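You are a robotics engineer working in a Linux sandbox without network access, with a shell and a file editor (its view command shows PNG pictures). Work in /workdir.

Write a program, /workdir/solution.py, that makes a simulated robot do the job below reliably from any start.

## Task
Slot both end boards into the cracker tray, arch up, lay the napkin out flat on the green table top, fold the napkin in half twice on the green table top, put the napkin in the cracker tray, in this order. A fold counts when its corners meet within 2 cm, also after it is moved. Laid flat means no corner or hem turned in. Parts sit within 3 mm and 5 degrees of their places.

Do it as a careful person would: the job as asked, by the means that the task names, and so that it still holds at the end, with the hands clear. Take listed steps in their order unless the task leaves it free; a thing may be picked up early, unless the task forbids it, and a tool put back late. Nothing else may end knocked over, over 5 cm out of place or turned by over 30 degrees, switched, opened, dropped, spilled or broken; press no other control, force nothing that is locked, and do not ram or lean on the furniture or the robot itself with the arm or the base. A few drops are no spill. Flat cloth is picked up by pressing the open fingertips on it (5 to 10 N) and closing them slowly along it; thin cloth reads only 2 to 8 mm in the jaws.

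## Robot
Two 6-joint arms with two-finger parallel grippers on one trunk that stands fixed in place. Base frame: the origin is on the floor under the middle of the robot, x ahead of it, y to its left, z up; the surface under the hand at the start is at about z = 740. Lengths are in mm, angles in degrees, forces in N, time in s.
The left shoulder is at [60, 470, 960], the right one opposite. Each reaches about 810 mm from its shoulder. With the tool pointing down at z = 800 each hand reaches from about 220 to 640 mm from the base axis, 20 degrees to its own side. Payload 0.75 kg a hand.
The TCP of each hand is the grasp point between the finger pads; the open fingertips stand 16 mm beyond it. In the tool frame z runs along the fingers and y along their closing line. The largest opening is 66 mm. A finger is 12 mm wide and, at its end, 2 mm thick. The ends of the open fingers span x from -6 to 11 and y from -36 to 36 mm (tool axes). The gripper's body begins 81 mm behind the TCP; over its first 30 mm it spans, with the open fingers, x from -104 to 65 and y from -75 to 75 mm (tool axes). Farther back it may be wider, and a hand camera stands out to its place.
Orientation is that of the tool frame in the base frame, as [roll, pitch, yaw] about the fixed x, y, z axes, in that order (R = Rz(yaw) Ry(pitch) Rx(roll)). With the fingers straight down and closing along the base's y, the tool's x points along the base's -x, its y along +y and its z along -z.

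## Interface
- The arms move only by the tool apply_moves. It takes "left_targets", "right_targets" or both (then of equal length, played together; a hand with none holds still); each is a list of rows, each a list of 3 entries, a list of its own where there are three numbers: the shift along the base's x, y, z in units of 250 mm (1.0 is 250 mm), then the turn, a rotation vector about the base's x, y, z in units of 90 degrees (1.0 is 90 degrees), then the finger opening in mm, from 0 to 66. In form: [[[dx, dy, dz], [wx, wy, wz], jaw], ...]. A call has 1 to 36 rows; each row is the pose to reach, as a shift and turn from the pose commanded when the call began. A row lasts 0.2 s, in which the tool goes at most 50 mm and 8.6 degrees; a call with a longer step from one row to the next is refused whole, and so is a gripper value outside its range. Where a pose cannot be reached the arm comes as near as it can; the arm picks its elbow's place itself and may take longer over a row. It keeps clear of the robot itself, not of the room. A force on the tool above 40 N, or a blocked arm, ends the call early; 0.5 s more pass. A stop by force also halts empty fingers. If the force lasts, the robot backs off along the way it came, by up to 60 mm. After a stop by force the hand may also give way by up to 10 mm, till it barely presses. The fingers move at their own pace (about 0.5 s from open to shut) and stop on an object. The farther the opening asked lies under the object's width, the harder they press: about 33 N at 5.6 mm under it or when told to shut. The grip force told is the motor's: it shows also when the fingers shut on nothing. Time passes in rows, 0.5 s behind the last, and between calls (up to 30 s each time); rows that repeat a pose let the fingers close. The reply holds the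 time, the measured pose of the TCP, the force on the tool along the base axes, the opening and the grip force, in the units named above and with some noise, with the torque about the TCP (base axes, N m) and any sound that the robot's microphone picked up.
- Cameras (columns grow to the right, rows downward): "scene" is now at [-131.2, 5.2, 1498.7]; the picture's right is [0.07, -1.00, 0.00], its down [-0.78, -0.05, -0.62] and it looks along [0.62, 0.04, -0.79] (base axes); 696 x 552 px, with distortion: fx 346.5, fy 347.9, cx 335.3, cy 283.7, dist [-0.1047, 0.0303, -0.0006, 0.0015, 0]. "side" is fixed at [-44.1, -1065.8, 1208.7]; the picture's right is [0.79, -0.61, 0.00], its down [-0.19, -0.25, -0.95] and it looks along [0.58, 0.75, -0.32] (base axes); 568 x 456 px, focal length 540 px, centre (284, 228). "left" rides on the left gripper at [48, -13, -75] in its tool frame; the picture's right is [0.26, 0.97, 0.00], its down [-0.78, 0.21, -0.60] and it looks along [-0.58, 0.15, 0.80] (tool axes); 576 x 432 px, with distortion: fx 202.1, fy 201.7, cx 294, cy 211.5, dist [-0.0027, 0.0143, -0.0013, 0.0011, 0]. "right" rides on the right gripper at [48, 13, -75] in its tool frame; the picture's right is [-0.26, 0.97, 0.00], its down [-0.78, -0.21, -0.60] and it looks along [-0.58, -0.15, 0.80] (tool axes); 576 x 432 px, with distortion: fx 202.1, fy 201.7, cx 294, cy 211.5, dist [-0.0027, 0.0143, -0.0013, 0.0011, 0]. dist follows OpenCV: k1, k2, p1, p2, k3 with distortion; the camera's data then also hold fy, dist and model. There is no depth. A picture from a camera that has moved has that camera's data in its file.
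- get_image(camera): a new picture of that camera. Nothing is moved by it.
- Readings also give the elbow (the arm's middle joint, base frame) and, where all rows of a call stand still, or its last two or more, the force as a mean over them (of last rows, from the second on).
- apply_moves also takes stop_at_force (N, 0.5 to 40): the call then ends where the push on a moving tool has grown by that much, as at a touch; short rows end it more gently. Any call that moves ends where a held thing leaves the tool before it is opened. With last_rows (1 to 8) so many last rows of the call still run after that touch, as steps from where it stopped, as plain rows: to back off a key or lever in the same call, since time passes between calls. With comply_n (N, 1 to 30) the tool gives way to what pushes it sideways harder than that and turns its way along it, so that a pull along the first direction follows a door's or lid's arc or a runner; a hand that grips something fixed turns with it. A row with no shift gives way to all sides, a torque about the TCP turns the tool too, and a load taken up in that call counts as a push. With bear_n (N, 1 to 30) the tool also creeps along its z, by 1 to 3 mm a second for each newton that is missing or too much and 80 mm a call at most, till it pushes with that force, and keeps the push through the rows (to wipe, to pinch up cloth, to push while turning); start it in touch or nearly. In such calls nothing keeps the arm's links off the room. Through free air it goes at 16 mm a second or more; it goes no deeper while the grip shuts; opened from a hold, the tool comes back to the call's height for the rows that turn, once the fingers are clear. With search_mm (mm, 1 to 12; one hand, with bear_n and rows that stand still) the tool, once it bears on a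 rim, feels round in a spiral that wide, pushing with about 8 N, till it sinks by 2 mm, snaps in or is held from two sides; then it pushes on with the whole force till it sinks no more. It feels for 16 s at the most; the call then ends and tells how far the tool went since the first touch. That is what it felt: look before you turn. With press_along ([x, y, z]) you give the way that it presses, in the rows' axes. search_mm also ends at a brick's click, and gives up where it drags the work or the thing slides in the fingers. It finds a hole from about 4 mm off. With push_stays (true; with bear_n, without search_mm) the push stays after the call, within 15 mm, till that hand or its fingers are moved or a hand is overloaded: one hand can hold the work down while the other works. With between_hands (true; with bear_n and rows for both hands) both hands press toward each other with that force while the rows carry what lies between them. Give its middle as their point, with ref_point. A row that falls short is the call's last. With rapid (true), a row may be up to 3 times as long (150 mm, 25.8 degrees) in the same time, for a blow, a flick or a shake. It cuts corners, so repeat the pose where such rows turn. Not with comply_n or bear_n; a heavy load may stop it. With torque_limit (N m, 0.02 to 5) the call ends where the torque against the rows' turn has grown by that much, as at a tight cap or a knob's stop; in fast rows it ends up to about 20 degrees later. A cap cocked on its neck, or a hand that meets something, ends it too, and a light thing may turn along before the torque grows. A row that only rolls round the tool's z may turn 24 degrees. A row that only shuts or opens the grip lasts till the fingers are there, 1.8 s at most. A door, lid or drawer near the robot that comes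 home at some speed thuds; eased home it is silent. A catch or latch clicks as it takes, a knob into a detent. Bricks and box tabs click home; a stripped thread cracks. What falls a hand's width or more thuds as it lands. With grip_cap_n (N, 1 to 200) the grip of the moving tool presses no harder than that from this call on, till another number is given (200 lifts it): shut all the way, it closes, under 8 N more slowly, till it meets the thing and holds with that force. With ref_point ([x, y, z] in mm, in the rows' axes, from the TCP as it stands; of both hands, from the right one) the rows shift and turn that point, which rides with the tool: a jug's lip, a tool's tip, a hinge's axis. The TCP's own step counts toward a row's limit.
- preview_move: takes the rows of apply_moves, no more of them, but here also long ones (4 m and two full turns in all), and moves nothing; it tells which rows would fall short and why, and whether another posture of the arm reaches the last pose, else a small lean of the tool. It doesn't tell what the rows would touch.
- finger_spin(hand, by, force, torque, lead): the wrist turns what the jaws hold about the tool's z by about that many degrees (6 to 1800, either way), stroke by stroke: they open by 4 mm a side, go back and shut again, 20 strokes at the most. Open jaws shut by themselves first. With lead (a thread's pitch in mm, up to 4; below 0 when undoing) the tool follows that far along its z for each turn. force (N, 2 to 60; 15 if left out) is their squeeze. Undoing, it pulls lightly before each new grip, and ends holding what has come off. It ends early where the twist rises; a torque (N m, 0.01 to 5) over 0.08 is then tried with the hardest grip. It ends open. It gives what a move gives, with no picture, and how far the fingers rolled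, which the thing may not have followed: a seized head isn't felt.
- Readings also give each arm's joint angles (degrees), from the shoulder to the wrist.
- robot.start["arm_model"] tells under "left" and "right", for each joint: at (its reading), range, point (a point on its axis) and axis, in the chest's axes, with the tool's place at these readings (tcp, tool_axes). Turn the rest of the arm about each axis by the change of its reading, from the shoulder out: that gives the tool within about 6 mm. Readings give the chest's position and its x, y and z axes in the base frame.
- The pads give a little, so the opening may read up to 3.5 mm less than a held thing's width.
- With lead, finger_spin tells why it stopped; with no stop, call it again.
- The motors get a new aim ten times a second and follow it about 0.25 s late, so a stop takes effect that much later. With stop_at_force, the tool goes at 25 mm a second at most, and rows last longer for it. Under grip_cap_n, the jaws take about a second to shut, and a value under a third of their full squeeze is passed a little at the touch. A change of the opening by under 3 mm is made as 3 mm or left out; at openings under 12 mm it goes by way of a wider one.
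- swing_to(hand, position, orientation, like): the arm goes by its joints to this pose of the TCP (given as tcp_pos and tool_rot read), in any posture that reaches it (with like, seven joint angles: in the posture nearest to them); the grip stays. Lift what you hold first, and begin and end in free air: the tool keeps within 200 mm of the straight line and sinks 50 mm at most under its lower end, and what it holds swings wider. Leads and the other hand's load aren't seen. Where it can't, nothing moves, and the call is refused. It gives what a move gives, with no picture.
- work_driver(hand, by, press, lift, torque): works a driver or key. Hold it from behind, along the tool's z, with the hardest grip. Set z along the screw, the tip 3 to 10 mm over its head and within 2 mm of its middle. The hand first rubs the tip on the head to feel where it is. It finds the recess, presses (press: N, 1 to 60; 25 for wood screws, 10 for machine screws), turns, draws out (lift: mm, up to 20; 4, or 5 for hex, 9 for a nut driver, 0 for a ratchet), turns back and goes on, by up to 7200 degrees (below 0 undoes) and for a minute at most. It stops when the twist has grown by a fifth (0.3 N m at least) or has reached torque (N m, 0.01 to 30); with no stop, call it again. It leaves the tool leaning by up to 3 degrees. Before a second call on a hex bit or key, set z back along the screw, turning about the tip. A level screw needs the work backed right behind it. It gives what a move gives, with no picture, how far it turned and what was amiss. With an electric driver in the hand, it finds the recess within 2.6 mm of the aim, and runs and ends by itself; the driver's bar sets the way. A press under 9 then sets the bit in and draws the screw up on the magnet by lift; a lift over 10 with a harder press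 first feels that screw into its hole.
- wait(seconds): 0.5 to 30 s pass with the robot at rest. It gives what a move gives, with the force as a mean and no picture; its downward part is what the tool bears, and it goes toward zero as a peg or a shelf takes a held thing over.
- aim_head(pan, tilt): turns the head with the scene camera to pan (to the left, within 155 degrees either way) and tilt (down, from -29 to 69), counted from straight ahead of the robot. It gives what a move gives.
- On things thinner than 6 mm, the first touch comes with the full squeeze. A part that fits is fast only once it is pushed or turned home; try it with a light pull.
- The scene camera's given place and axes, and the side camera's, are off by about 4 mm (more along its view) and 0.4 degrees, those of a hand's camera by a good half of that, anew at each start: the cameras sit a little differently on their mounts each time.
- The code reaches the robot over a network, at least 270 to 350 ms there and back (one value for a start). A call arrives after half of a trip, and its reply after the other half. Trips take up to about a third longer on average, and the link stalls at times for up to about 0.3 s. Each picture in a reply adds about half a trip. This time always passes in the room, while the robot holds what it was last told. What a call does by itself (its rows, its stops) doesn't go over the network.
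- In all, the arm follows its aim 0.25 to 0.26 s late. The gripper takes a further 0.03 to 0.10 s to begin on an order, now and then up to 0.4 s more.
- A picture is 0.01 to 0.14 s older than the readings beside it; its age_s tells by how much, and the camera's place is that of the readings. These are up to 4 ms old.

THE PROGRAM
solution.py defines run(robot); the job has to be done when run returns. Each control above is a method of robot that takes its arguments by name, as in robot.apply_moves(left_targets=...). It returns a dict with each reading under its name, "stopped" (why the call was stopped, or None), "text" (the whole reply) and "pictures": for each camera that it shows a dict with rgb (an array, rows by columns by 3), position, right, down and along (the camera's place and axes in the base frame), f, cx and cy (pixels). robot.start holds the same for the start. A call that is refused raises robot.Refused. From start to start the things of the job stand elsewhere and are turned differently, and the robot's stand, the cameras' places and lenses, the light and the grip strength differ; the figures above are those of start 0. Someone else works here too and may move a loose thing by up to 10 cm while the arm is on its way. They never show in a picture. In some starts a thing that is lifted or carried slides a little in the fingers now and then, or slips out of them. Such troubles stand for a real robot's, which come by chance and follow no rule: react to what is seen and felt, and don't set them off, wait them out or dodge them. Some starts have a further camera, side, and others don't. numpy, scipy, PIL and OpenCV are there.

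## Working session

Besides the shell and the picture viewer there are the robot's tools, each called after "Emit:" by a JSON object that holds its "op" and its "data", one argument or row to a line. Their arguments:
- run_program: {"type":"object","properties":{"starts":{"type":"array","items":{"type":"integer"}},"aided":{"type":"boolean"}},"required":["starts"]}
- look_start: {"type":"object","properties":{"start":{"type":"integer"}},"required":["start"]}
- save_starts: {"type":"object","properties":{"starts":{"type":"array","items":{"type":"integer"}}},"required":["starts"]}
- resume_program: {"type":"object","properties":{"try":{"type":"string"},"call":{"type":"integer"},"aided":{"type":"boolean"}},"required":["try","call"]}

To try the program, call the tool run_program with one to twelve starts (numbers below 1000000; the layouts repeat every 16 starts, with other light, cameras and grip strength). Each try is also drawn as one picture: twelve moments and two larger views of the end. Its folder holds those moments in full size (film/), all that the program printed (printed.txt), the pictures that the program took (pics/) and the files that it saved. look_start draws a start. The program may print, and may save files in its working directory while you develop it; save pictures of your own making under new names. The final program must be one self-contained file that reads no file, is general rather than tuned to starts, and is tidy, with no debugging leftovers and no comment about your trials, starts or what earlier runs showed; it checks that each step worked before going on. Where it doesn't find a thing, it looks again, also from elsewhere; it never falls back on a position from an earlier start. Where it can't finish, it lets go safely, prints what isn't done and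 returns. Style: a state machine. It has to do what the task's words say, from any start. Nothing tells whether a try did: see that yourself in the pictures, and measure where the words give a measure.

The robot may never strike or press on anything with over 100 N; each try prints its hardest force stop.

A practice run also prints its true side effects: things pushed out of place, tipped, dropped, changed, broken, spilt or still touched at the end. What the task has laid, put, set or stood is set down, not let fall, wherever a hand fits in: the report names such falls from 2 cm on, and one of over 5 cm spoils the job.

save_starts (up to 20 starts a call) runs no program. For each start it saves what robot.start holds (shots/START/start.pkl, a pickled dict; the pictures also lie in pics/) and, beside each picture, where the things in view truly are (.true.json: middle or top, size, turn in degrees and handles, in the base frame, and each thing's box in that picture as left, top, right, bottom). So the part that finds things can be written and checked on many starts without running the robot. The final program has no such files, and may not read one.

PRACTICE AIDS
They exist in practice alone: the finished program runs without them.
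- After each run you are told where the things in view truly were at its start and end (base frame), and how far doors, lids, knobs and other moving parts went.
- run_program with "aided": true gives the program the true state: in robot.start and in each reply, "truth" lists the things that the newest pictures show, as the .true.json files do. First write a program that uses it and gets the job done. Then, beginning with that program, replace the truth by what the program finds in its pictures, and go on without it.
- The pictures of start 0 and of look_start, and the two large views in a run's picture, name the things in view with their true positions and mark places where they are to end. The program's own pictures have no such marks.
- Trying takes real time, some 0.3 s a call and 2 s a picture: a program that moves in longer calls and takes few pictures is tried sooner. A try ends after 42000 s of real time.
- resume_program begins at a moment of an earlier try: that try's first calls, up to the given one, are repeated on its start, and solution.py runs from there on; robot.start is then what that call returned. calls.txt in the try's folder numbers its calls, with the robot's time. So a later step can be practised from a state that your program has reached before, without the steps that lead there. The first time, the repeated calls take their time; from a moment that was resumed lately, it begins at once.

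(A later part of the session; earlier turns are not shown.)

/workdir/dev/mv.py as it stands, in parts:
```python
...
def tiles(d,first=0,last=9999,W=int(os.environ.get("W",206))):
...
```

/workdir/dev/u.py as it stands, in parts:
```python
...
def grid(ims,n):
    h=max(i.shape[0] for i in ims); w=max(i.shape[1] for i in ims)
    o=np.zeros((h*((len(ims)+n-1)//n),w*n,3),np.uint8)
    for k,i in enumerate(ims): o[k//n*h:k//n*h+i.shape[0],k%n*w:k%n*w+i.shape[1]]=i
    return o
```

```bash
cd /workdir; cat dev/trace.py dev/e17.py dev/harness.py dev/mv.py; cat src/g_cloth.py
```

```text
def safe(f,*a,**k):
    try: f(*a,**k)
    except Exception as e: note('HOOK FAILED',repr(e))
def wrapm(owner,name,after=None,before=None):
    f=getattr(owner,name) if not isinstance(owner,dict) else owner[name]
    def g(*a,**k):
        if before: safe(before,*a,**k)
        try: r=f(*a,**k)
        except Setback as e:
            note('SETBACK in',name,e); raise
        if after: safe(after,r,*a,**k)
        return r
    if isinstance(owner,dict): owner[name]=g
    else: setattr(owner,name,g)
def tb():
    return [(t['name'][:5],t['centre'],t['yaw'],t['tilt']) for n in ('cracker tray','end board') for t in R.thing(n)]
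def keepjob(J):
    d=dict(head=J.rig.head_error,arms={a.name:(a.offsets,a.mount,a.side,a.jaw) for a in (J.left,J.right)},floor=(J.left.floor,J.right.floor),
      tray=None if J.tray is None else J.tray[0].frame.world,extra=None if J.tray is None else J.tray[0].frame.world,grip=J.joiner.grip,
      vars={k:v for k,v in vars(J).items() if k not in('rig','arms','left','right','joiner','hands','tray','table','cloth','plan')})
    try: pickle.dump(d,open('state_%d.pkl'%(len(R.log)-1),'wb'))
    except Exception as e: note('keep failed',e)
    R.save()
def restorejob(J,path):
    d=pickle.load(open(path,'rb')); restore(J.rig,path); vars(J).update(d.get('vars',{}))
    J.tray=tray_bodies(d['extra'],J.seated); J.joiner.grip=d.get('grip'); J.left.floor,J.right.floor=d.get('floor',(0,0))
def trace_states():
    for n in STATES:
        wrapm(Job,n,before=lambda J,n=n:(note('=====',n),keepjob(J)))
STATES=[n for n in ('orient','fetch_board','seat_board','spread','drag','hang','set_down','smooth','fold','check_fold','stow','inspect','finish') if hasattr(Job,n)]
def watch_after(r,J,shots,free,others=()):
    held=[b for b in free if b.frame.parent is shots[0].hand]
    D=inverse(J.drift)@J.arm.pose
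    note('watch',(r*100).round().tolist(),'drift',D[:3,3]-J.arm.pose[:3,3],turn_vector(J.drift[:3,:3].T))
    note('   fit',[(b.frame.world[:3,3].round(1).tolist(),round(yaw_of(b.frame.world),1)) for b in free],[b.frame.play.change for b in held],'true',tb())
wrapm(Joiner,'measure',watch_after)
wrapm(Joiner,'go',lambda r,J,path,**k:note('go err',(inverse(J.drift)@J.arm.pose)[:3,3]-path[-1][:3,3],turn_vector((inverse(J.drift)@J.arm.pose)[:3,:3]@path[-1][:3,:3].T),'F',J.arm.force,'gap',J.arm.gap))
wrapm(Joiner,'take',lambda r,J,*a:note('took gap',J.arm.gap,'F',J.arm.force,J.grip[:3,3],tb()))
wrapm(Joiner,'pull',lambda r,J,*a:note('pulled',tb()))
wrapm(Joiner,'lift',lambda r,J,*a:note('lifted',J.arm.gap,tb()))
wrapm(Joiner,'seat',lambda r,J,*a:note('seated',tb()))
wrapm(globals(),'plan_pull',lambda r,*a:note('plan pull',r[0][1,3],yaw_of(r[0])))
wrapm(globals(),'calibrate',lambda r,rig,sc,views,t:note('calib',len(views),r[:3,3],yaw_of(r),rig.left.offsets,rig.right.offsets,tb()))
trace_states()
def nap():
    n=R.thing('napkin')
    return (n[0]['own_corners'],'top',n[0]['top_z'],'open',n[0]['lies_open']) if n else ('unseen',)
def naps():
    n=R.thing('napkin')
    if not n: return 'unseen'
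    C=np.array(n[0]['own_corners']); D=spatial.distance.pdist(C)
    return ' '.join('(%d,%d,%d)'%(c[0],c[1],c[2]-740) for c in C)+' top %d open %.2f d %s'%(n[0]['top_z']-740,n[0]['lies_open'],np.sort(D).round().astype(int))
def st(arms): return ' '.join('%s tip %s F %s gap %.1f fl %.1f'%(a.name[0],a.tip.round(),a.force.round(),a.gap,a.floor) for a in arms)
def view_after(r,J):
    c=J.cloth; note('VIEW',naps()); note('   cloth',c.corners[:,:2].round().astype(int).tolist(),'len',c.lengths.round(),'blunt',c.blunt.round(),'rag',c.ragged.round(),'area %.2f skew %.0f flaws %.1f'%(c.share,c.skew,c.flaws(J.table.near)))
wrapm(Job,'view_napkin',view_after)
wrapm(Hands,'pinch',lambda r,H,poses,*a:note('pinch',st(poses),naps()))
wrapm(Hands,'follow',lambda r,H,paths,*a,**k:note('follow',st(paths),naps()))
wrapm(Hands,'release',lambda r,H,arms,*a,**k:note('released',naps()))
wrapm(Hands,'draw',lambda r,H,paths,*a,**k:note('drawn',naps()))
wrapm(Hands,'unpinch',lambda r,H,arms,*a,**k:note('unpinched',naps()))
wrapm(Hands,'stretch',lambda r,H,a,b:(note('stretched',st([a,b]),'span %.0f'%np.linalg.norm(a.tip-b.tip)),H.rig.look()))
def posenote(poses): return ' '.join('%s %s yaw %.0f lean %.0f%s'%(a.name[0],tip_of(T)[:2].round(),tool_yaw(T),math.degrees(math.acos(min(-T[2,2],1))),' askew'*bool(askew(T))) for a,T in poses.items())
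wrapm(Hands,'take',before=lambda H,poses,*a,**k:note('take',posenote(poses)))
wrapm(Hands,'draw',before=lambda H,S:note('stroke',*['%s by %s'%(posenote({a:T}),d[:2].round()) for a,(T,d) in S.items()]))
def laynote(lay): return 'end %s line %d travel %s run %d'%(lay.end[:2],lay.line,lay.travel[:2],lay.run)
wrapm(globals(),'plan_opening',lambda r,t,p,h,way:note('lay',laynote(r[0]),'FLIP' if r[0].way!=way else '',posenote({a:P[-1] for a,P in r[1].items()})))
wrapm(globals(),'plan_fold',lambda r,*a:note('lay',laynote(r[1])))
wrapm(Cloth,'edges',lambda r,*a:note('edges',[(round(float(c),1),a[:2].astype(int).tolist(),b[:2].astype(int).tolist()) for c,a,b in r[:3]]))
wrapm(Job,'inspect',lambda r,J:note('END',naps(),tb()))
wrapm(Hands,'lay_out',lambda r,H,paths,*a:note('laid out',naps()))
wrapm(Hands,'bear',lambda r,H,rows,f:note('  bear',f,*['%s tip %s tilt %.1f gap %.1f'%(a.name[0],a.tip.round(),tilt_of(a.pose),a.gap) for a in rows]))
def closeups(r,J):
    c=J.cloth; s=sum(J.open_sides); order=np.argsort(-(c.corners@s))
    P=sorted(c.corners[order[:2]],key=lambda p:-p[1]) if len(J.open_sides)==1 else [None,c.corners[order[0]]]
    goals={}
    for arm,p in zip(J.arms,P):
        if p is None: continue
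        out=bearing(p-SHOULDER[arm.name]); p=p+0.3*(c.middle-p)
        goals[arm]=arm.nearest(viewing_pose(p,p+UP*190-heading(out)*40,out+180,10))
    J.rig.travel(goals,jaw=66)
    for arm in goals: J.rig.look(arm)
    J.park(*J.arms)
wrapm(Job,'check_fold',closeups)
def experiment(R):
    J=Job(R); J.orient(); state='spread'; hangs=0; seq=''
    for k in range(60):
        if state in('hang','smooth'):
            f=J.cloth.flaws(J.table.near)
            if f<1.3 or hangs>=3 and f<2.2: state='fold'; seq+='*'
            elif state=='smooth' and (f>4.5 or len(J.pulled)>1): state='hang'
        if state=='hang':
            hangs+=1
            if hangs>5: break
        if state=='done' or sum(J.setbacks.values())>2 or state=='spread' and 'f' in seq: break
        seq+={'spread':'','check_fold':'','set_down':'!','smooth':'m','stow':'T'}.get(state,state[0])
        try: state=getattr(J,state)()
        except Setback as e:
            J.setbacks[state]=J.setbacks.get(state,0)+1; state='set_down'
    keepjob(J); print(seq,naps()[-60:])


# ================= dev harness (not part of the final program)
import pickle, time, traceback, os, sys
np.set_printoptions(precision=1, suppress=True, linewidth=200)
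def _strip(r):
    r = dict(r)
    if r.get("pictures"): r["pictures"] = {k: {a: b for a, b in p.items() if a != "rgb"} for k, p in r["pictures"].items()}
    return r
class Recorder:
    def __init__(s, robot):
        s._r, s.start, s.Refused = robot, robot.start, robot.Refused
        s.log = [("start", {}, _strip(robot.start), 0)]; s.truth = robot.start.get("truth"); s.t0 = time.time(); s.time = robot.start.get("time", 0)
        s.out = open("dev.txt", "w")
    def __getattr__(s, name):
        def f(**k):
            t = time.time()
            try: r = getattr(s._r, name)(**k)
            except s.Refused as e:
                s.log.append((name, k, {"refused": str(e)}, time.time() - t)); s.note("REFUSED", name, str(e)[:300]); raise
            s.log.append((name, k, _strip(r), time.time() - t))
            if r.get("truth"): s.truth = r["truth"]
            s.time = r.get("time", s.time)
            if r.get("stopped"): s.note("  stopped:", str(r["stopped"])[:200])
            for l in r.get("text", "").split("\n"):
                if "reach" in l or "sound" in l or "heard" in l: s.note("  text:", l[:200])
            return r
        return f
    def thing(s, name): return [t for t in s.truth or [] if t["name"] == name and "centre" in t]
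    def note(s, *a):
        print("[%d t%.0f r%.0f]" % (len(s.log) - 1, s.time, time.time() - s.t0), *a, file=s.out); s.out.flush()
    def save(s): pickle.dump(s.log, open("log.pkl", "wb"))
R = None
def note(*a): R.note(*a)
def keep(rig, extra=None):
    pickle.dump(dict(head=rig.head_error, extra=extra, arms={a.name: (a.offsets, a.mount, a.side, a.jaw) for a in (rig.left, rig.right)}), open("state_%d.pkl" % (len(R.log) - 1), "wb"))
    R.note("kept state")
def restore(rig, path):
    d = pickle.load(open(path, "rb")); rig.head_error = d["head"]; rig.head_doubt=(1.0,0.12)
    for a in (rig.left, rig.right): a.offsets, a.mount, a.side, a.jaw = d["arms"][a.name]
    return d["extra"]
def run(robot):
    global R
    R = Recorder(robot)
    try: experiment(R)
    except Exception:
        R.note(traceback.format_exc()); print(traceback.format_exc()[-150:])
    finally:
        R.save(); print("calls", len(R.log) - 1, "sim %.0f real %.0f" % (R.time, time.time() - R.t0))
# montage of the scene pictures taken while the napkin is handled: mv.py run starts [first call] [last call]
from v import *
def tiles(d,first=0,last=9999,W=int(os.environ.get("W",206))):
    L=load_log(d); txt=open(d+'/dev.txt').read().split('\n'); out=[]
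    states=sorted((int(re.search(r'state_(\d+)',f)[1]),f) for f in glob.glob(d+'/state_*.pkl'))
    views=[int(l[1:l.index(' ')]) for l in txt if '] VIEW' in l]
    for k,e in enumerate(L):
        if e[0]!='get_image' or e[1]['camera']!='scene' or not views or k<max(views[0],first) or k>last or (k not in views and os.environ.get('NOAIR')): continue
        st=[f for n,f in states if n<=k][-1]
        g,sh=shot_at(L,k,st); ch=Chart((170,690),(-260,400),660/W)
        if k in views:
            im=sh.sample(sh.rgb,ch.pixels(sh,741))[:,:,::-1].astype(np.uint8).copy(); P=lambda p:tuple(int(v) for v in ch.cells(p)[::-1].round())
            nxt=min([v for v in views if v>k]+[9999])
            for l in txt:
                m=re.match(r'\[(\d+) .*\] take (.*)',l)
                if m and k<=int(m[1])<nxt:
                    for h,x,y,yaw in re.findall(r'([lr]) \[\s*(-?\d+)\.\s+(-?\d+)\.\] yaw (-?\d+)',m[2]):
                        p=np.array([float(x),float(y),740]); v=heading(float(yaw)+90)*23; cv2.line(im,P(p-v),P(p+v),(255,0,0) if h=='l' else (255,0,255),2)
            n=[t for t in e[2].get('truth') or [] if t['name']=='napkin']
            im=im[::-1,::-1].copy(); H,Wd=im.shape[:2]
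            for j,c in enumerate(n[0]['own_corners'] if n else []):
                a,b=P(sh.on_level(sh.pixels(np.array([c])),741)[0]); cv2.putText(im,str(j),(Wd-1-a-4,H-1-b+4),0,.4,(0,0,255) if c[2]<741.5 else (255,0,0),1,cv2.LINE_AA)
            lab='%s@%d %.2f'%(d.split('start')[1],k,n[0]['lies_open'] if n else 0)
        else: im=cv2.resize(sh.rgb[70:400,130:520,::-1].astype(np.uint8),(ch.x.shape[1],ch.x.shape[0]),interpolation=cv2.INTER_AREA); lab='@%d'%k
        im=np.clip(im*(135/sh.table_rgb[1]),0,255).astype(np.uint8); cv2.putText(im,lab,(2,11),0,.42,(0,0,0),1,cv2.LINE_AA); out.append(im)
    return out
if __name__=='__main__':
    rows=[tiles('/workdir/runs/%s_start%s'%(sys.argv[1],s),*map(int,sys.argv[3:5])) for s in sys.argv[2].split(',')]
    n=min(max(map(len,rows)),int(os.environ.get("N",9))); ims=[]
    for r in rows: ims+=r+[r[0]*0]*(-len(r)%n)
    cv2.imwrite('/workdir/v/a.png',grid(ims,n))


# ---------------------------------------------------------------- the napkin as the scene camera shows it

SIDE, CHECK_PERIOD = 340.0, 29.4


class Cloth:
    """The napkin's outline on the table, the four straight sides that fit it best, and the run of its checks."""

    def __init__(self, table):
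        self.chart = table.chart
        self.outline = self.find_outline(table)
        mask = np.zeros(table.cloth.shape, np.uint8)
        mask = cv2.fillPoly(mask, [np.round(self.chart.cells(self.outline)[:, ::-1] * 16).astype(np.int32)], 1, shift=4) > 0
        self.points = self.chart.place(np.argwhere(mask))
        self.share = cv2.contourArea(self.outline[:, :2].astype(np.float32)) / SIDE ** 2
        self.middle = self.points.mean(axis=0)
        self.depth = self.chart.cell * (depth_in(mask) - np.where(mask, 1, 0))
        self.hull = np.sort(spatial.ConvexHull(self.outline[:, :2]).vertices)
        self.grain = self.find_grain(table.yellow, mask)
        self.corners, self.ragged = self.fit_sides()
        self.lengths = np.linalg.norm(np.roll(self.corners, -1, axis=0) - self.corners, axis=1)
        self.blunt = spatial.distance.cdist(self.corners, self.outline).min(axis=1)
        self.peaks = self.outline[(self.outline @ (self.corners - np.roll(self.corners, 2, axis=0)).T).argmax(axis=0)]
        self.skew = np.linalg.norm(self.corners[0] - self.corners[2]) - np.linalg.norm(self.corners[1] - self.corners[3])

    def find_outline(self, table):
        """Points round the cloth, counter-clockwise, where the picture's red falls off most steeply."""
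        contour = max(cv2.findContours(table.cloth.astype(np.uint8), cv2.RETR_LIST, cv2.CHAIN_APPROX_NONE)[0], key=len)
        contour = contour[:, 0, ::-1].copy()
        rough = self.chart.place(contour if cv2.contourArea(contour, oriented=True) > 0 else contour[::-1])
        rough = ndimage.gaussian_filter1d(rough, 1.0, axis=0, mode="wrap")
        outward = np.cross(ndimage.gaussian_filter1d(rough, 2.0, axis=0, order=1, mode="wrap"), UP)
        outward /= np.linalg.norm(outward, axis=1, keepdims=True) + 1e-9
        steps = np.arange(-8.0, 4.1)
        red = self.chart.value(table.red, (rough[:, None] + steps[:, None] * outward[:, None]).reshape(-1, 3))
        fall = np.maximum(-np.diff(red.reshape(len(rough), -1), axis=1), 0) ** 2 + 1e-5
        fall = ndimage.gaussian_filter1d(fall, 1.0, axis=0, mode="wrap")
        return rough + outward * (fall @ (steps[1:] - 0.5) / fall.sum(axis=1))[:, None]

    def find_grain(self, yellow, mask):
        """Per cell a complex number: its angle is four times the checks' bearing, its size (to 1) how plain they are."""
        window = ndimage.find_objects(mask.astype(np.uint8))[0]
        inside, x, y = grown(mask, -1)[window], self.chart.x[window], self.chart.y[window]

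        def mean(image):
            return cv2.GaussianBlur((image * inside).astype(np.float32), (0, 0), 17 / self.chart.cell)

        weight = mean(1.0) + 1e-3
        signal, grain = yellow[window] - mean(yellow[window]) / weight, np.zeros(mask.shape, complex)
        for angle in range(0, 180, 10):
            phase = 2 * math.pi / CHECK_PERIOD * (x * heading(angle)[0] + y * heading(angle)[1])
            power = mean(signal * np.cos(phase)) ** 2 + mean(signal * np.sin(phase)) ** 2
            grain[window] += power * np.exp(4j * math.radians(angle))
        grain[window] /= weight * mean(signal ** 2) + 1e-6
        return grain

    def fit_sides(self):
        """Corners (counter-clockwise from near right), and how far the outline strays from the side after each."""
        yaw = wrap(cv2.minAreaRect(self.outline[self.hull, :2].astype(np.float32))[2], 90)
        normals = np.array([heading(yaw - 90 + 90 * k) for k in range(4)])
        behind = (self.outline @ normals.T).max(axis=0) - self.outline @ normals.T
        lines, ragged = [], []
        for k, normal in enumerate(normals):
            along = np.cross(UP, normal)
            points = self.outline[behind.argmin(axis=1) == k]
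            if len(points) < 8:
                points = self.outline[np.argsort(behind[:, k])[:8]]
            u, v = points @ along, points @ normal
            slope, level = 0.0, np.percentile(v, 70)
            for scale in (12, 6, 3, 2):
                slope, level = np.polyfit(u, v, 1, w=1 / (1 + ((v - slope * u - level) / scale) ** 2))
            slope = np.clip(slope, -0.6, 0.6)
            lines.append(np.r_[(normal - slope * along)[:2], level])
            ragged.append(np.percentile(np.abs(v - slope * u - level), 97))
        lines = np.array(lines)
        corners = [np.linalg.solve(lines[[k - 1, k], :2], lines[[k - 1, k], 2]) for k in range(4)]
        return np.c_[corners, np.full(4, TABLE_Z)], np.array(ragged)

    @property
    def nearly_open(self):
        return self.share > 0.8 and self.lengths.min() > 260 and self.blunt.max() < 45

    def flaws(self, front):
        """How far the napkin is from lying flat and square behind this front line; under 1 it does."""
        return max((SIDE - self.lengths.min()) / 8, self.blunt.max() / 10, self.ragged.max() / 8, abs(self.skew) / 14,
                   (1 - self.share) / 0.03, (front + 8 - self.outline[:, 0].min()) / 4)

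    def tips(self):
        """Indices of the outline's points at which its convex hull turns."""
        kept = self.hull
        while len(kept) > 3:
            before, here, after = (self.outline[np.roll(kept, step)] for step in (1, 0, -1))
            areas = np.cross(here - before, after - here)[:, 2]
            if np.min(areas / np.linalg.norm(after - before, axis=1)) > 6:
                break
            kept = np.delete(kept, np.argmin(areas / np.linalg.norm(after - before, axis=1)))
        return kept

    def edges(self, leading):
        """(cost, start, end) of stretches of the outline, counter-clockwise; the more like a whole hem, the cheaper."""
        found = []
        for i, j in itertools.permutations(self.tips(), 2):
            a, b = self.outline[i], self.outline[j]
            length, along = np.linalg.norm(b - a), unit(b - a)
            outward = np.cross(along, UP)
            off = (np.roll(self.outline, -i, axis=0)[:(j - i) % len(self.outline) + 1] - a) @ outward
            if not 140 < length < 420 or off.max() > 50:
                continue
            strip = a + np.linspace(0.1, 0.9, 12)[:, None] * (b - a) - 16 * outward
            turned = (self.grain * np.exp(-4j * math.radians(bearing(along)))).real
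            beyond = np.mean(np.abs((self.points[::7] - (a + b) / 2) @ along) > length / 2 + 10)
            found.append((abs(length - SIDE) / (20 if self.nearly_open else 45) + np.mean(np.maximum(off, -0.6 * off)) / 5 + 6 * beyond
                          + 2.5 * (1 - min(self.chart.value(turned, strip).mean(), 1)) + 2 * max(outward @ leading, 0), a, b))
        return sorted(found, key=lambda edge: edge[0])

    def spot(self, target, along, gap, margin):
        """The point nearest the target at which both open fingertips stand this far inside the outline."""
        steps = np.arange(-90, 91, 2.0)
        points = (target + np.stack(np.meshgrid(steps, steps, [0.0]), axis=-1)).reshape(-1, 3)
        depth = [self.chart.value(self.depth, points + part * gap / 2 * heading(along)) for part in (-1, 0, 1)]
        points = points[np.min(depth, axis=0) >= margin]
        return points[np.linalg.norm(points - target, axis=1).argmin()] if len(points) else None
```

```bash
cd /workdir; for s in 0 4; do echo "#### $s"; awk '/===== fold/{p=1} p' runs/026_start$s/dev.txt | cut -c1-260; done
```

```text
#### 0
[59 t160 r1177] ===== fold
[59 t160 r1180] lay end [360.  62.] line 105 travel [-1.  -0.3] run 250
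[59 t160 r1180] take l [449. 207.] yaw 90 lean 0 r [ 452. -109.] yaw -90 lean 0
[63 t176 r1232]   bear 12.0 l tip [451. 207. 742.] tilt 0.3 gap 46.4 r tip [ 455. -110.  742.] tilt -0.4 gap 45.8
[64 t182 r1313]   bear 12.0 l tip [456. 204. 742.] tilt 0.5 gap 1.7 r tip [ 458. -107.  742.] tilt -0.3 gap 2.7
[64 t182 r1313] pinch l tip [456. 204. 742.] F [-5.  3. 14.] gap 1.7 fl 1.5 r tip [ 458. -107.  742.] F [-5. -4. 12.] gap 2.7 fl 1.9 (301,223,1) (303,-125,1) (605,-127,5) (606,220,1) top 18 open 0.89 d [302 305 347 348 459 464]
[65 t184 r1329] follow l tip [456. 207. 762.] F [-0.  0. -3.] gap 1.7 fl 1.5 r tip [ 458. -111.  758.] F [-1.  0. -4.] gap 2.5 fl 1.9 (302,222,1) (301,-125,1) (607,-126,5) (607,220,1) top 37 open 0.89 d [305 306 346 347 461 463]
[66 t188 r1388] follow l tip [559. 276. 909.] F [-8.  4. -1.] gap 1.7 fl 1.5 r tip [642. -21. 911.] F [-8. -6.  1.] gap 2.3 fl 1.9 (564,295,12) (624,-39,20) (659,-35,24) (566,292,11) top 185 open 0.12 d [  4  35 336 339 340 344]
[67 t192 r1439] follow l tip [321. 210. 748.] F [ 2. -0.  2.] gap 1.7 fl 1.5 r tip [401. -83. 746.] F [ 5.  6. -2.] gap 2.3 fl 1.9 (459,271,1) (552,-65,1) (555,-66,5) (465,270,1) top 24 open 0.49 d [  5   6 346 348 349 350]
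[69 t196 r1477] released (460,271,1) (553,-64,1) (555,-66,6) (466,269,1) top 14 open 0.50 d [  6   6 344 347 348 350]
[69 t196 r1477] ===== check_fold
[71 t202 r1494] VIEW (460,271,1) (553,-64,1) (555,-66,6) (466,269,1) top 14 open 0.50 d [  6   6 344 347 348 350]
[71 t202 r1494]    cloth [[398, -102], [565, -62], [471, 276], [314, 224]] len [172. 350. 166. 336.] blunt [1. 6. 7. 1.] rag [ 1.  5. 10.  9.] area 0.50 skew 5 flaws 21.8
[75 t216 r1532] ===== fold
[75 t216 r1534] lay end [380.  98.] line 15 travel [-0.3  1. ] run 250
[75 t216 r1534] take l [508. 104.] yaw -164 lean 10 r [381.  68.] yaw -164 lean 30
[79 t228 r1584]   bear 12.0 l tip [512. 103. 744.] tilt -0.7 gap 45.8 r tip [384.  73. 746.] tilt 0.5 gap 46.2
[80 t234 r1675]   bear 12.0 l tip [515.  98. 744.] tilt -0.3 gap 1.9 r tip [387.  78. 746.] tilt 0.1 gap 2.5
[80 t234 r1675] pinch l tip [515.  98. 744.] F [-5.  4. 13.] gap 1.9 fl 2.3 r tip [387.  78. 746.] F [-2. -4. 13.] gap 2.5 fl 3.0 (456,259,1) (536,-64,1) (539,-50,6) (472,245,1) top 23 open 0.45 d [ 15  21 303 316 320 333]
[81 t235 r1696] follow l tip [513.  97. 758.] F [-1.  1. -2.] gap 1.9 fl 2.3 r tip [385.  77. 756.] F [-1. -2. -2.] gap 2.5 fl 3.0 (452,259,1) (536,-64,1) (538,-50,7) (469,245,1) top 33 open 0.45 d [ 15  22 303 316 321 334]
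[82 t241 r1758] follow l tip [ 507. -123.  909.] F [-7.  6.  2.] gap 1.9 fl 2.3 r tip [ 391. -161.  906.] F [-3. -3. -1.] gap 2.5 fl 3.0 (349,-91,1) (405,-144,1) (522,-145,31) (483,-121,13) top 191 open 0.16 d [ 49  77  82 121 138 184]
[83 t246 r1811] follow l tip [440. 114. 747.] F [ 7. -6. -2.] gap 1.9 fl 2.3 r tip [320.  83. 751.] F [-2. -8.  2.] gap 2.5 fl 3.0 (370,-57,1) (353,-121,1) (489,-29,6) (456,-41,1) top 54 open 0.30 d [ 35  66  87 122 130 164]
[85 t250 r1844] released (370,-57,1) (352,-121,1) (490,-29,5) (456,-41,1) top 50 open 0.31 d [ 36  66  87 123 131 166]
[85 t250 r1844] ===== check_fold
[87 t256 r1861] VIEW (370,-57,1) (352,-121,1) (490,-29,5) (456,-41,1) top 50 open 0.31 d [ 36  66  87 123 131 166]
[87 t256 r1861]    cloth [[310, -125], [494, -26], [452, 136], [272, 90]] len [209. 167. 186. 218.] blunt [27.  2.  5. 17.] rag [24. 52. 14. 12.] area 0.30 skew 46 flaws 23.2
[90 t270 r1894] ===== stow
[90 t270 r1896] take r [449.   3.] yaw -117 lean 20
[94 t281 r1941]   bear 12.0 r tip [450.   6. 746.] tilt 0.1 gap 45.8
[95 t283 r1964]   bear 12.0 r tip [445.  13. 746.] tilt 0.1 gap 1.5
[95 t283 r1964] pinch r tip [445.  13. 746.] F [-4. -3. 12.] gap 1.5 fl 3.2 (379,-57,1) (359,-121,1) (461,-5,23) (469,-38,1) top 49 open 0.30 d [ 40  67  92 100 138 156]
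[96 t285 r1980] follow r tip [445.  13. 764.] F [-1. -1. -3.] gap 1.5 fl 3.2 (379,-58,1) (357,-123,1) (464,-19,24) (468,-41,1) top 49 open 0.29 d [ 32  69  91  96 138 151]
[97 t292 r2040] follow r tip [ 335. -237.  940.] F [0. 1. 2.] gap 1.5 fl 3.2 (351,-164,1) (310,-203,1) (308,-279,182) (374,-221,9) top 212 open 0.18 d [ 57  62  67 194 196 219]
[98 t296 r2076] follow r tip [ 453. -397.  773.] F [1. 0. 1.] gap 1.5 fl 3.2 (351,-168,1) (291,-199,18) (412,-399,8) (374,-219,9) top 65 open 0.23 d [ 57  70  86 184 234 239]
[99 t298 r2102] follow r tip [ 455. -396.  753.] F [-5. -0.  2.] gap 1.5 fl 3.2 (352,-172,1) (295,-195,26) (403,-415,16) (374,-219,10) top 64 open 0.23 d [ 53  66  84 198 245 249]
[100 t299 r2114]   bear 4 r tip [ 455. -395.  751.] tilt -0.6 gap 1.5
[101 t302 r2139]   bear 4 r tip [ 467. -408.  751.] tilt 5.2 gap 35.3
[102 t304 r2151] laid out (353,-172,1) (297,-189,23) (393,-409,18) (375,-220,10) top 61 open 0.24 d [ 54  63  85 190 240 241]
[102 t304 r2151] ===== inspect
[104 t307 r2161] END (353,-172,1) (297,-189,23) (393,-409,18) (375,-220,10) top 61 open 0.24 d [ 54  63  85 190 240 241] [('crack', [418.0, -351.0, 761.0], -8.0, 0), ('end b', [612.0, -293.0, 775.0], -100.0, 0), ('end b', [655.0, -301.0, 775.0], -100.0, 0)]
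#### 4
[60 t157 r1110] ===== fold
[60 t157 r1113] lay end [320.  74.] line 104 travel [-1.  -0.2] run 250
[60 t157 r1113] take l [422. 305.] yaw 89 lean 0 r [418.  -6.] yaw -91 lean 10
[64 t171 r1158]   bear 12.0 l tip [425. 303. 740.] tilt 0.4 gap 45.9 r tip [423.   0. 743.] tilt -0.5 gap 45.9
[65 t177 r1236]   bear 12.0 l tip [430. 302. 741.] tilt 0.3 gap 2.1 r tip [423.   4. 743.] tilt -0.3 gap 4.2
[65 t177 r1236] pinch l tip [430. 302. 741.] F [-2.  1. 13.] gap 2.1 fl -0.0 r tip [423.   4. 743.] F [-2. -2. 14.] gap 4.2 fl 1.8 (272,331,1) (261,-15,1) (564,-27,7) (576,314,1) top 18 open 0.90 d [303 304 341 346 455 462]
[66 t179 r1257] follow l tip [431. 301. 762.] F [-1. -0. -3.] gap 2.1 fl -0.0 r tip [424.   4. 755.] F [-6. -8.  1.] gap 2.1 fl 1.8 (274,330,1) (266,-16,1) (565,-26,7) (576,314,1) top 39 open 0.89 d [299 302 340 346 453 460]
[67 t184 r1309] follow l tip [524. 283. 908.] F [-7.  2. -0.] gap 2.1 fl -0.0 r tip [597.  -9. 908.] F [-0.  0.  1.] gap 2.1 fl 1.8 (501,300,13) (589,-28,11) (597,-31,22) (521,295,12) top 185 open 0.11 d [ 14  21 330 335 340 345]
[68 t188 r1356] follow l tip [284. 220. 745.] F [2. 0. 2.] gap 2.1 fl -0.0 r tip [358. -70. 748.] F [ 4.  6. -3.] gap 2.1 fl 1.8 (419,282,1) (510,-52,1) (507,-56,8) (425,276,1) top 24 open 0.50 d [  8   9 339 342 346 349]
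[70 t191 r1387] released (419,282,1) (510,-52,1) (507,-55,8) (426,276,1) top 15 open 0.51 d [  8   9 339 341 346 348]
[70 t191 r1387] ===== check_fold
[72 t196 r1407] VIEW (419,282,1) (510,-52,1) (507,-55,8) (426,276,1) top 15 open 0.51 d [  8   9 339 341 346 348]
[72 t196 r1407]    cloth [[353, -96], [522, -59], [433, 281], [273, 236]] len [173. 352. 167. 342.] blunt [ 2.  6. 10.  4.] rag [2. 4. 6. 6.] area 0.51 skew -0 flaws 21.6
[76 t210 r1441] ===== fold
[76 t210 r1444] lay end [370. 134.] line 14 travel [-0.2  1. ] run 250
[76 t210 r1444] take l [462. 107.] yaw -166 lean 0 r [339.  77.] yaw 14 lean 20
[81 t227 r1509]   bear 12.0 l tip [462. 108. 741.] tilt -0.4 gap 46.2 r tip [340.  78. 745.] tilt -0.3 gap 45.9
[82 t233 r1617]   bear 12.0 l tip [468. 103. 741.] tilt -0.6 gap 2.4 r tip [344.  85. 745.] tilt -0.9 gap 4.5
[82 t233 r1617] pinch l tip [468. 103. 741.] F [-0.  1. 12.] gap 2.4 fl 0.3 r tip [344.  85. 745.] F [-1. -3. 13.] gap 4.5 fl 2.7 (435,271,1) (498,-49,1) (496,-42,7) (452,254,1) top 19 open 0.46 d [  9  24 299 306 319 326]
[83 t235 r1641] follow l tip [467. 105. 759.] F [ 2. -2. -3.] gap 2.4 fl 0.3 r tip [341.  83. 759.] F [ 0.  2. -2.] gap 1.8 fl 2.7 (428,273,1) (500,-48,1) (498,-39,7) (445,257,1) top 35 open 0.46 d [ 11  23 301 310 320 329]
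[84 t240 r1706] follow l tip [487. -92. 903.] F [-2.  0.  2.] gap 2.1 fl 0.3 r tip [ 374. -125.  905.] F [ 4.  4. -2.] gap 1.8 fl 2.7 (363,1,1) (401,-67,1) (513,-111,22) (485,-76,11) top 181 open 0.15 d [ 46  78  85 122 145 188]
[85 t244 r1754] follow l tip [427. 147. 747.] F [ 7. -5. -3.] gap 2.1 fl 0.3 r tip [316. 120. 750.] F [-3. -8.  1.] gap 1.8 fl 2.7 (341,47,1) (376,-58,10) (470,3,2) (446,37,1) top 43 open 0.27 d [ 42 105 111 112 118 136]
[87 t248 r1772] released (341,47,1) (379,-58,10) (469,4,1) (446,37,1) top 40 open 0.29 d [ 40 105 110 112 117 135]
[87 t248 r1772] ===== check_fold
[90 t257 r1800] VIEW (341,47,1) (379,-58,10) (469,4,1) (446,37,1) top 40 open 0.29 d [ 40 105 110 112 117 135]
[90 t257 r1800]    cloth [[291, -77], [481, -14], [443, 170], [282, 127]] len [200. 187. 167. 204.] blunt [38. 17.  5. 18.] rag [21. 27. 24. 28.] area 0.28 skew 46 flaws 24.1
[93 t270 r1834] ===== stow
[93 t270 r1837] take r [441.  21.] yaw -125 lean 20
[97 t282 r1887]   bear 12.0 r tip [445.  24. 745.] tilt 0.2 gap 45.6
[98 t288 r1970]   bear 12.0 r tip [445.  30. 745.] tilt -0.1 gap 3.3
[98 t288 r1970] pinch r tip [445.  30. 745.] F [-5. -5. 13.] gap 3.3 fl 2.1 (354,44,0) (390,-62,12) (453,19,0) (440,33,0) top 40 open 0.26 d [ 19  87 102 103 108 113]
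[99 t289 r1986] follow r tip [446.  31. 760.] F [-1. -1. -3.] gap 3.0 fl 2.1 (354,44,1) (390,-61,12) (452,25,4) (440,34,8) top 39 open 0.26 d [ 16  87 100 106 107 112]
[100 t296 r2050] follow r tip [ 252. -169.  939.] F [1. 1. 2.] gap 3.0 fl 2.1 (351,-114,3) (241,-148,27) (246,-173,181) (242,-167,187) top 218 open 0.16 d [  9 118 156 161 215 220]
[101 t300 r2088] follow r tip [ 399. -297.  771.] F [0. 1. 2.] gap 3.0 fl 2.1 (340,-100,1) (248,-163,18) (400,-310,20) (390,-300,19) top 75 open 0.31 d [ 14 113 197 207 211 219]
[102 t302 r2119] follow r tip [ 401. -295.  755.] F [-3. -2.  2.] gap 3.0 fl 2.1 (339,-99,1) (249,-163,18) (403,-308,9) (400,-300,9) top 76 open 0.32 d [  9 112 204 210 212 219]
[103 t304 r2136]   bear 4 r tip [ 401. -294.  753.] tilt -0.5 gap 3.0
[104 t306 r2163]   bear 4 r tip [ 416. -304.  752.] tilt 4.5 gap 35.4
[105 t308 r2178] laid out (337,-98,1) (250,-164,17) (434,-324,10) (421,-317,9) top 65 open 0.36 d [ 15 110 230 235 244 246]
[105 t308 r2178] ===== inspect
[107 t311 r2188] END (337,-98,1) (250,-164,17) (434,-324,10) (421,-317,9) top 65 open 0.36 d [ 15 110 230 235 244 246] [('crack', [351.0, -256.0, 761.0], -87.0, 0), ('end b', [565.0, -134.0, 775.0], -111.0, 0), ('end b', [606.0, -149.0, 775.0], -111.0, 0)]
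```

```bash
cd /workdir; ls runs/026_start4/ runs/026_start4/film runs/026_start4/pics | head -100; cat runs/026_start4/calls.txt | sed -n 74,90p | cut -c1-200
```

```text
runs/026_start4/:
calls.txt
dev.txt
film
film.png
log.pkl
pics
printed.txt
solution.py
state_0.pkl
state_105.pkl
state_107.pkl
state_16.pkl
state_17.pkl
state_23.pkl
state_25.pkl
state_38.pkl
state_40.pkl
state_42.pkl
state_58.pkl
state_60.pkl
state_70.pkl
state_76.pkl
state_87.pkl
state_93.pkl

runs/026_start4/film:
00_0s.png
01_21s.png
02_35s.png
03_57s.png
04_81s.png
05_101s.png
06_124s.png
07_144s.png
08_177s.png
09_222s.png
10_257s.png
11_312s.png

runs/026_start4/pics:
000_left.json
000_left.png
000_right.json
000_right.png
000_scene.json
000_scene.png
000_side.json
000_side.png
003_scene.json
003_scene.png
006_right.json
006_right.png
007_left.json
007_left.png
010_right.json
010_right.png
012_right.json
012_right.png
014_left.json
014_left.png
017_right.json
017_right.png
018_left.json
018_left.png
021_scene.json
021_scene.png
022_scene.json
022_scene.png
033_scene.json
033_scene.png
046_scene.json
046_scene.png
056_scene.json
056_scene.png
069_scene.json
069_scene.png
079_scene.json
079_scene.png
094_scene.json
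094_scene.png
096_left.json
096_left.png
097_right.json
097_right.png
116_scene.json
116_scene.png
118_right.json
118_right.png
135_scene.json
135_scene.png
74 203.8 s get_image
75 204.2 s get_image
76 210.1 s apply_moves
77 221.7 s apply_moves
78 222.9 s apply_moves
79 224.3 s apply_moves
80 225.3 s apply_moves
81 226.8 s apply_moves
82 233.2 s apply_moves
83 235.0 s apply_moves
84 240.4 s apply_moves
85 244.4 s apply_moves
86 245.8 s apply_moves
87 247.5 s apply_moves
88 255.6 s apply_moves
89 257.1 s apply_moves
90 257.4 s get_image
```

```bash
cd /workdir/dev; W=400 N=4 python3 - <<'E'
import os,sys
sys.argv=['mv.py']
from mv import *
ims=[]
for s,a,b in ((0,71,87),(4,72,90),(5,95,115),(11,109,130),(13,132,152)):
    t=tiles('/workdir/runs/026_start%d'%s,a,b,W=420)
    ims+=t[:2] if len(t)<3 else [t[0],t[-1]]
    print(s,len(t))
cv2.imwrite('/workdir/v/a.png',grid(ims,4))
E
```

```text
0 2
4 2
5 2
11 2
13 2
```

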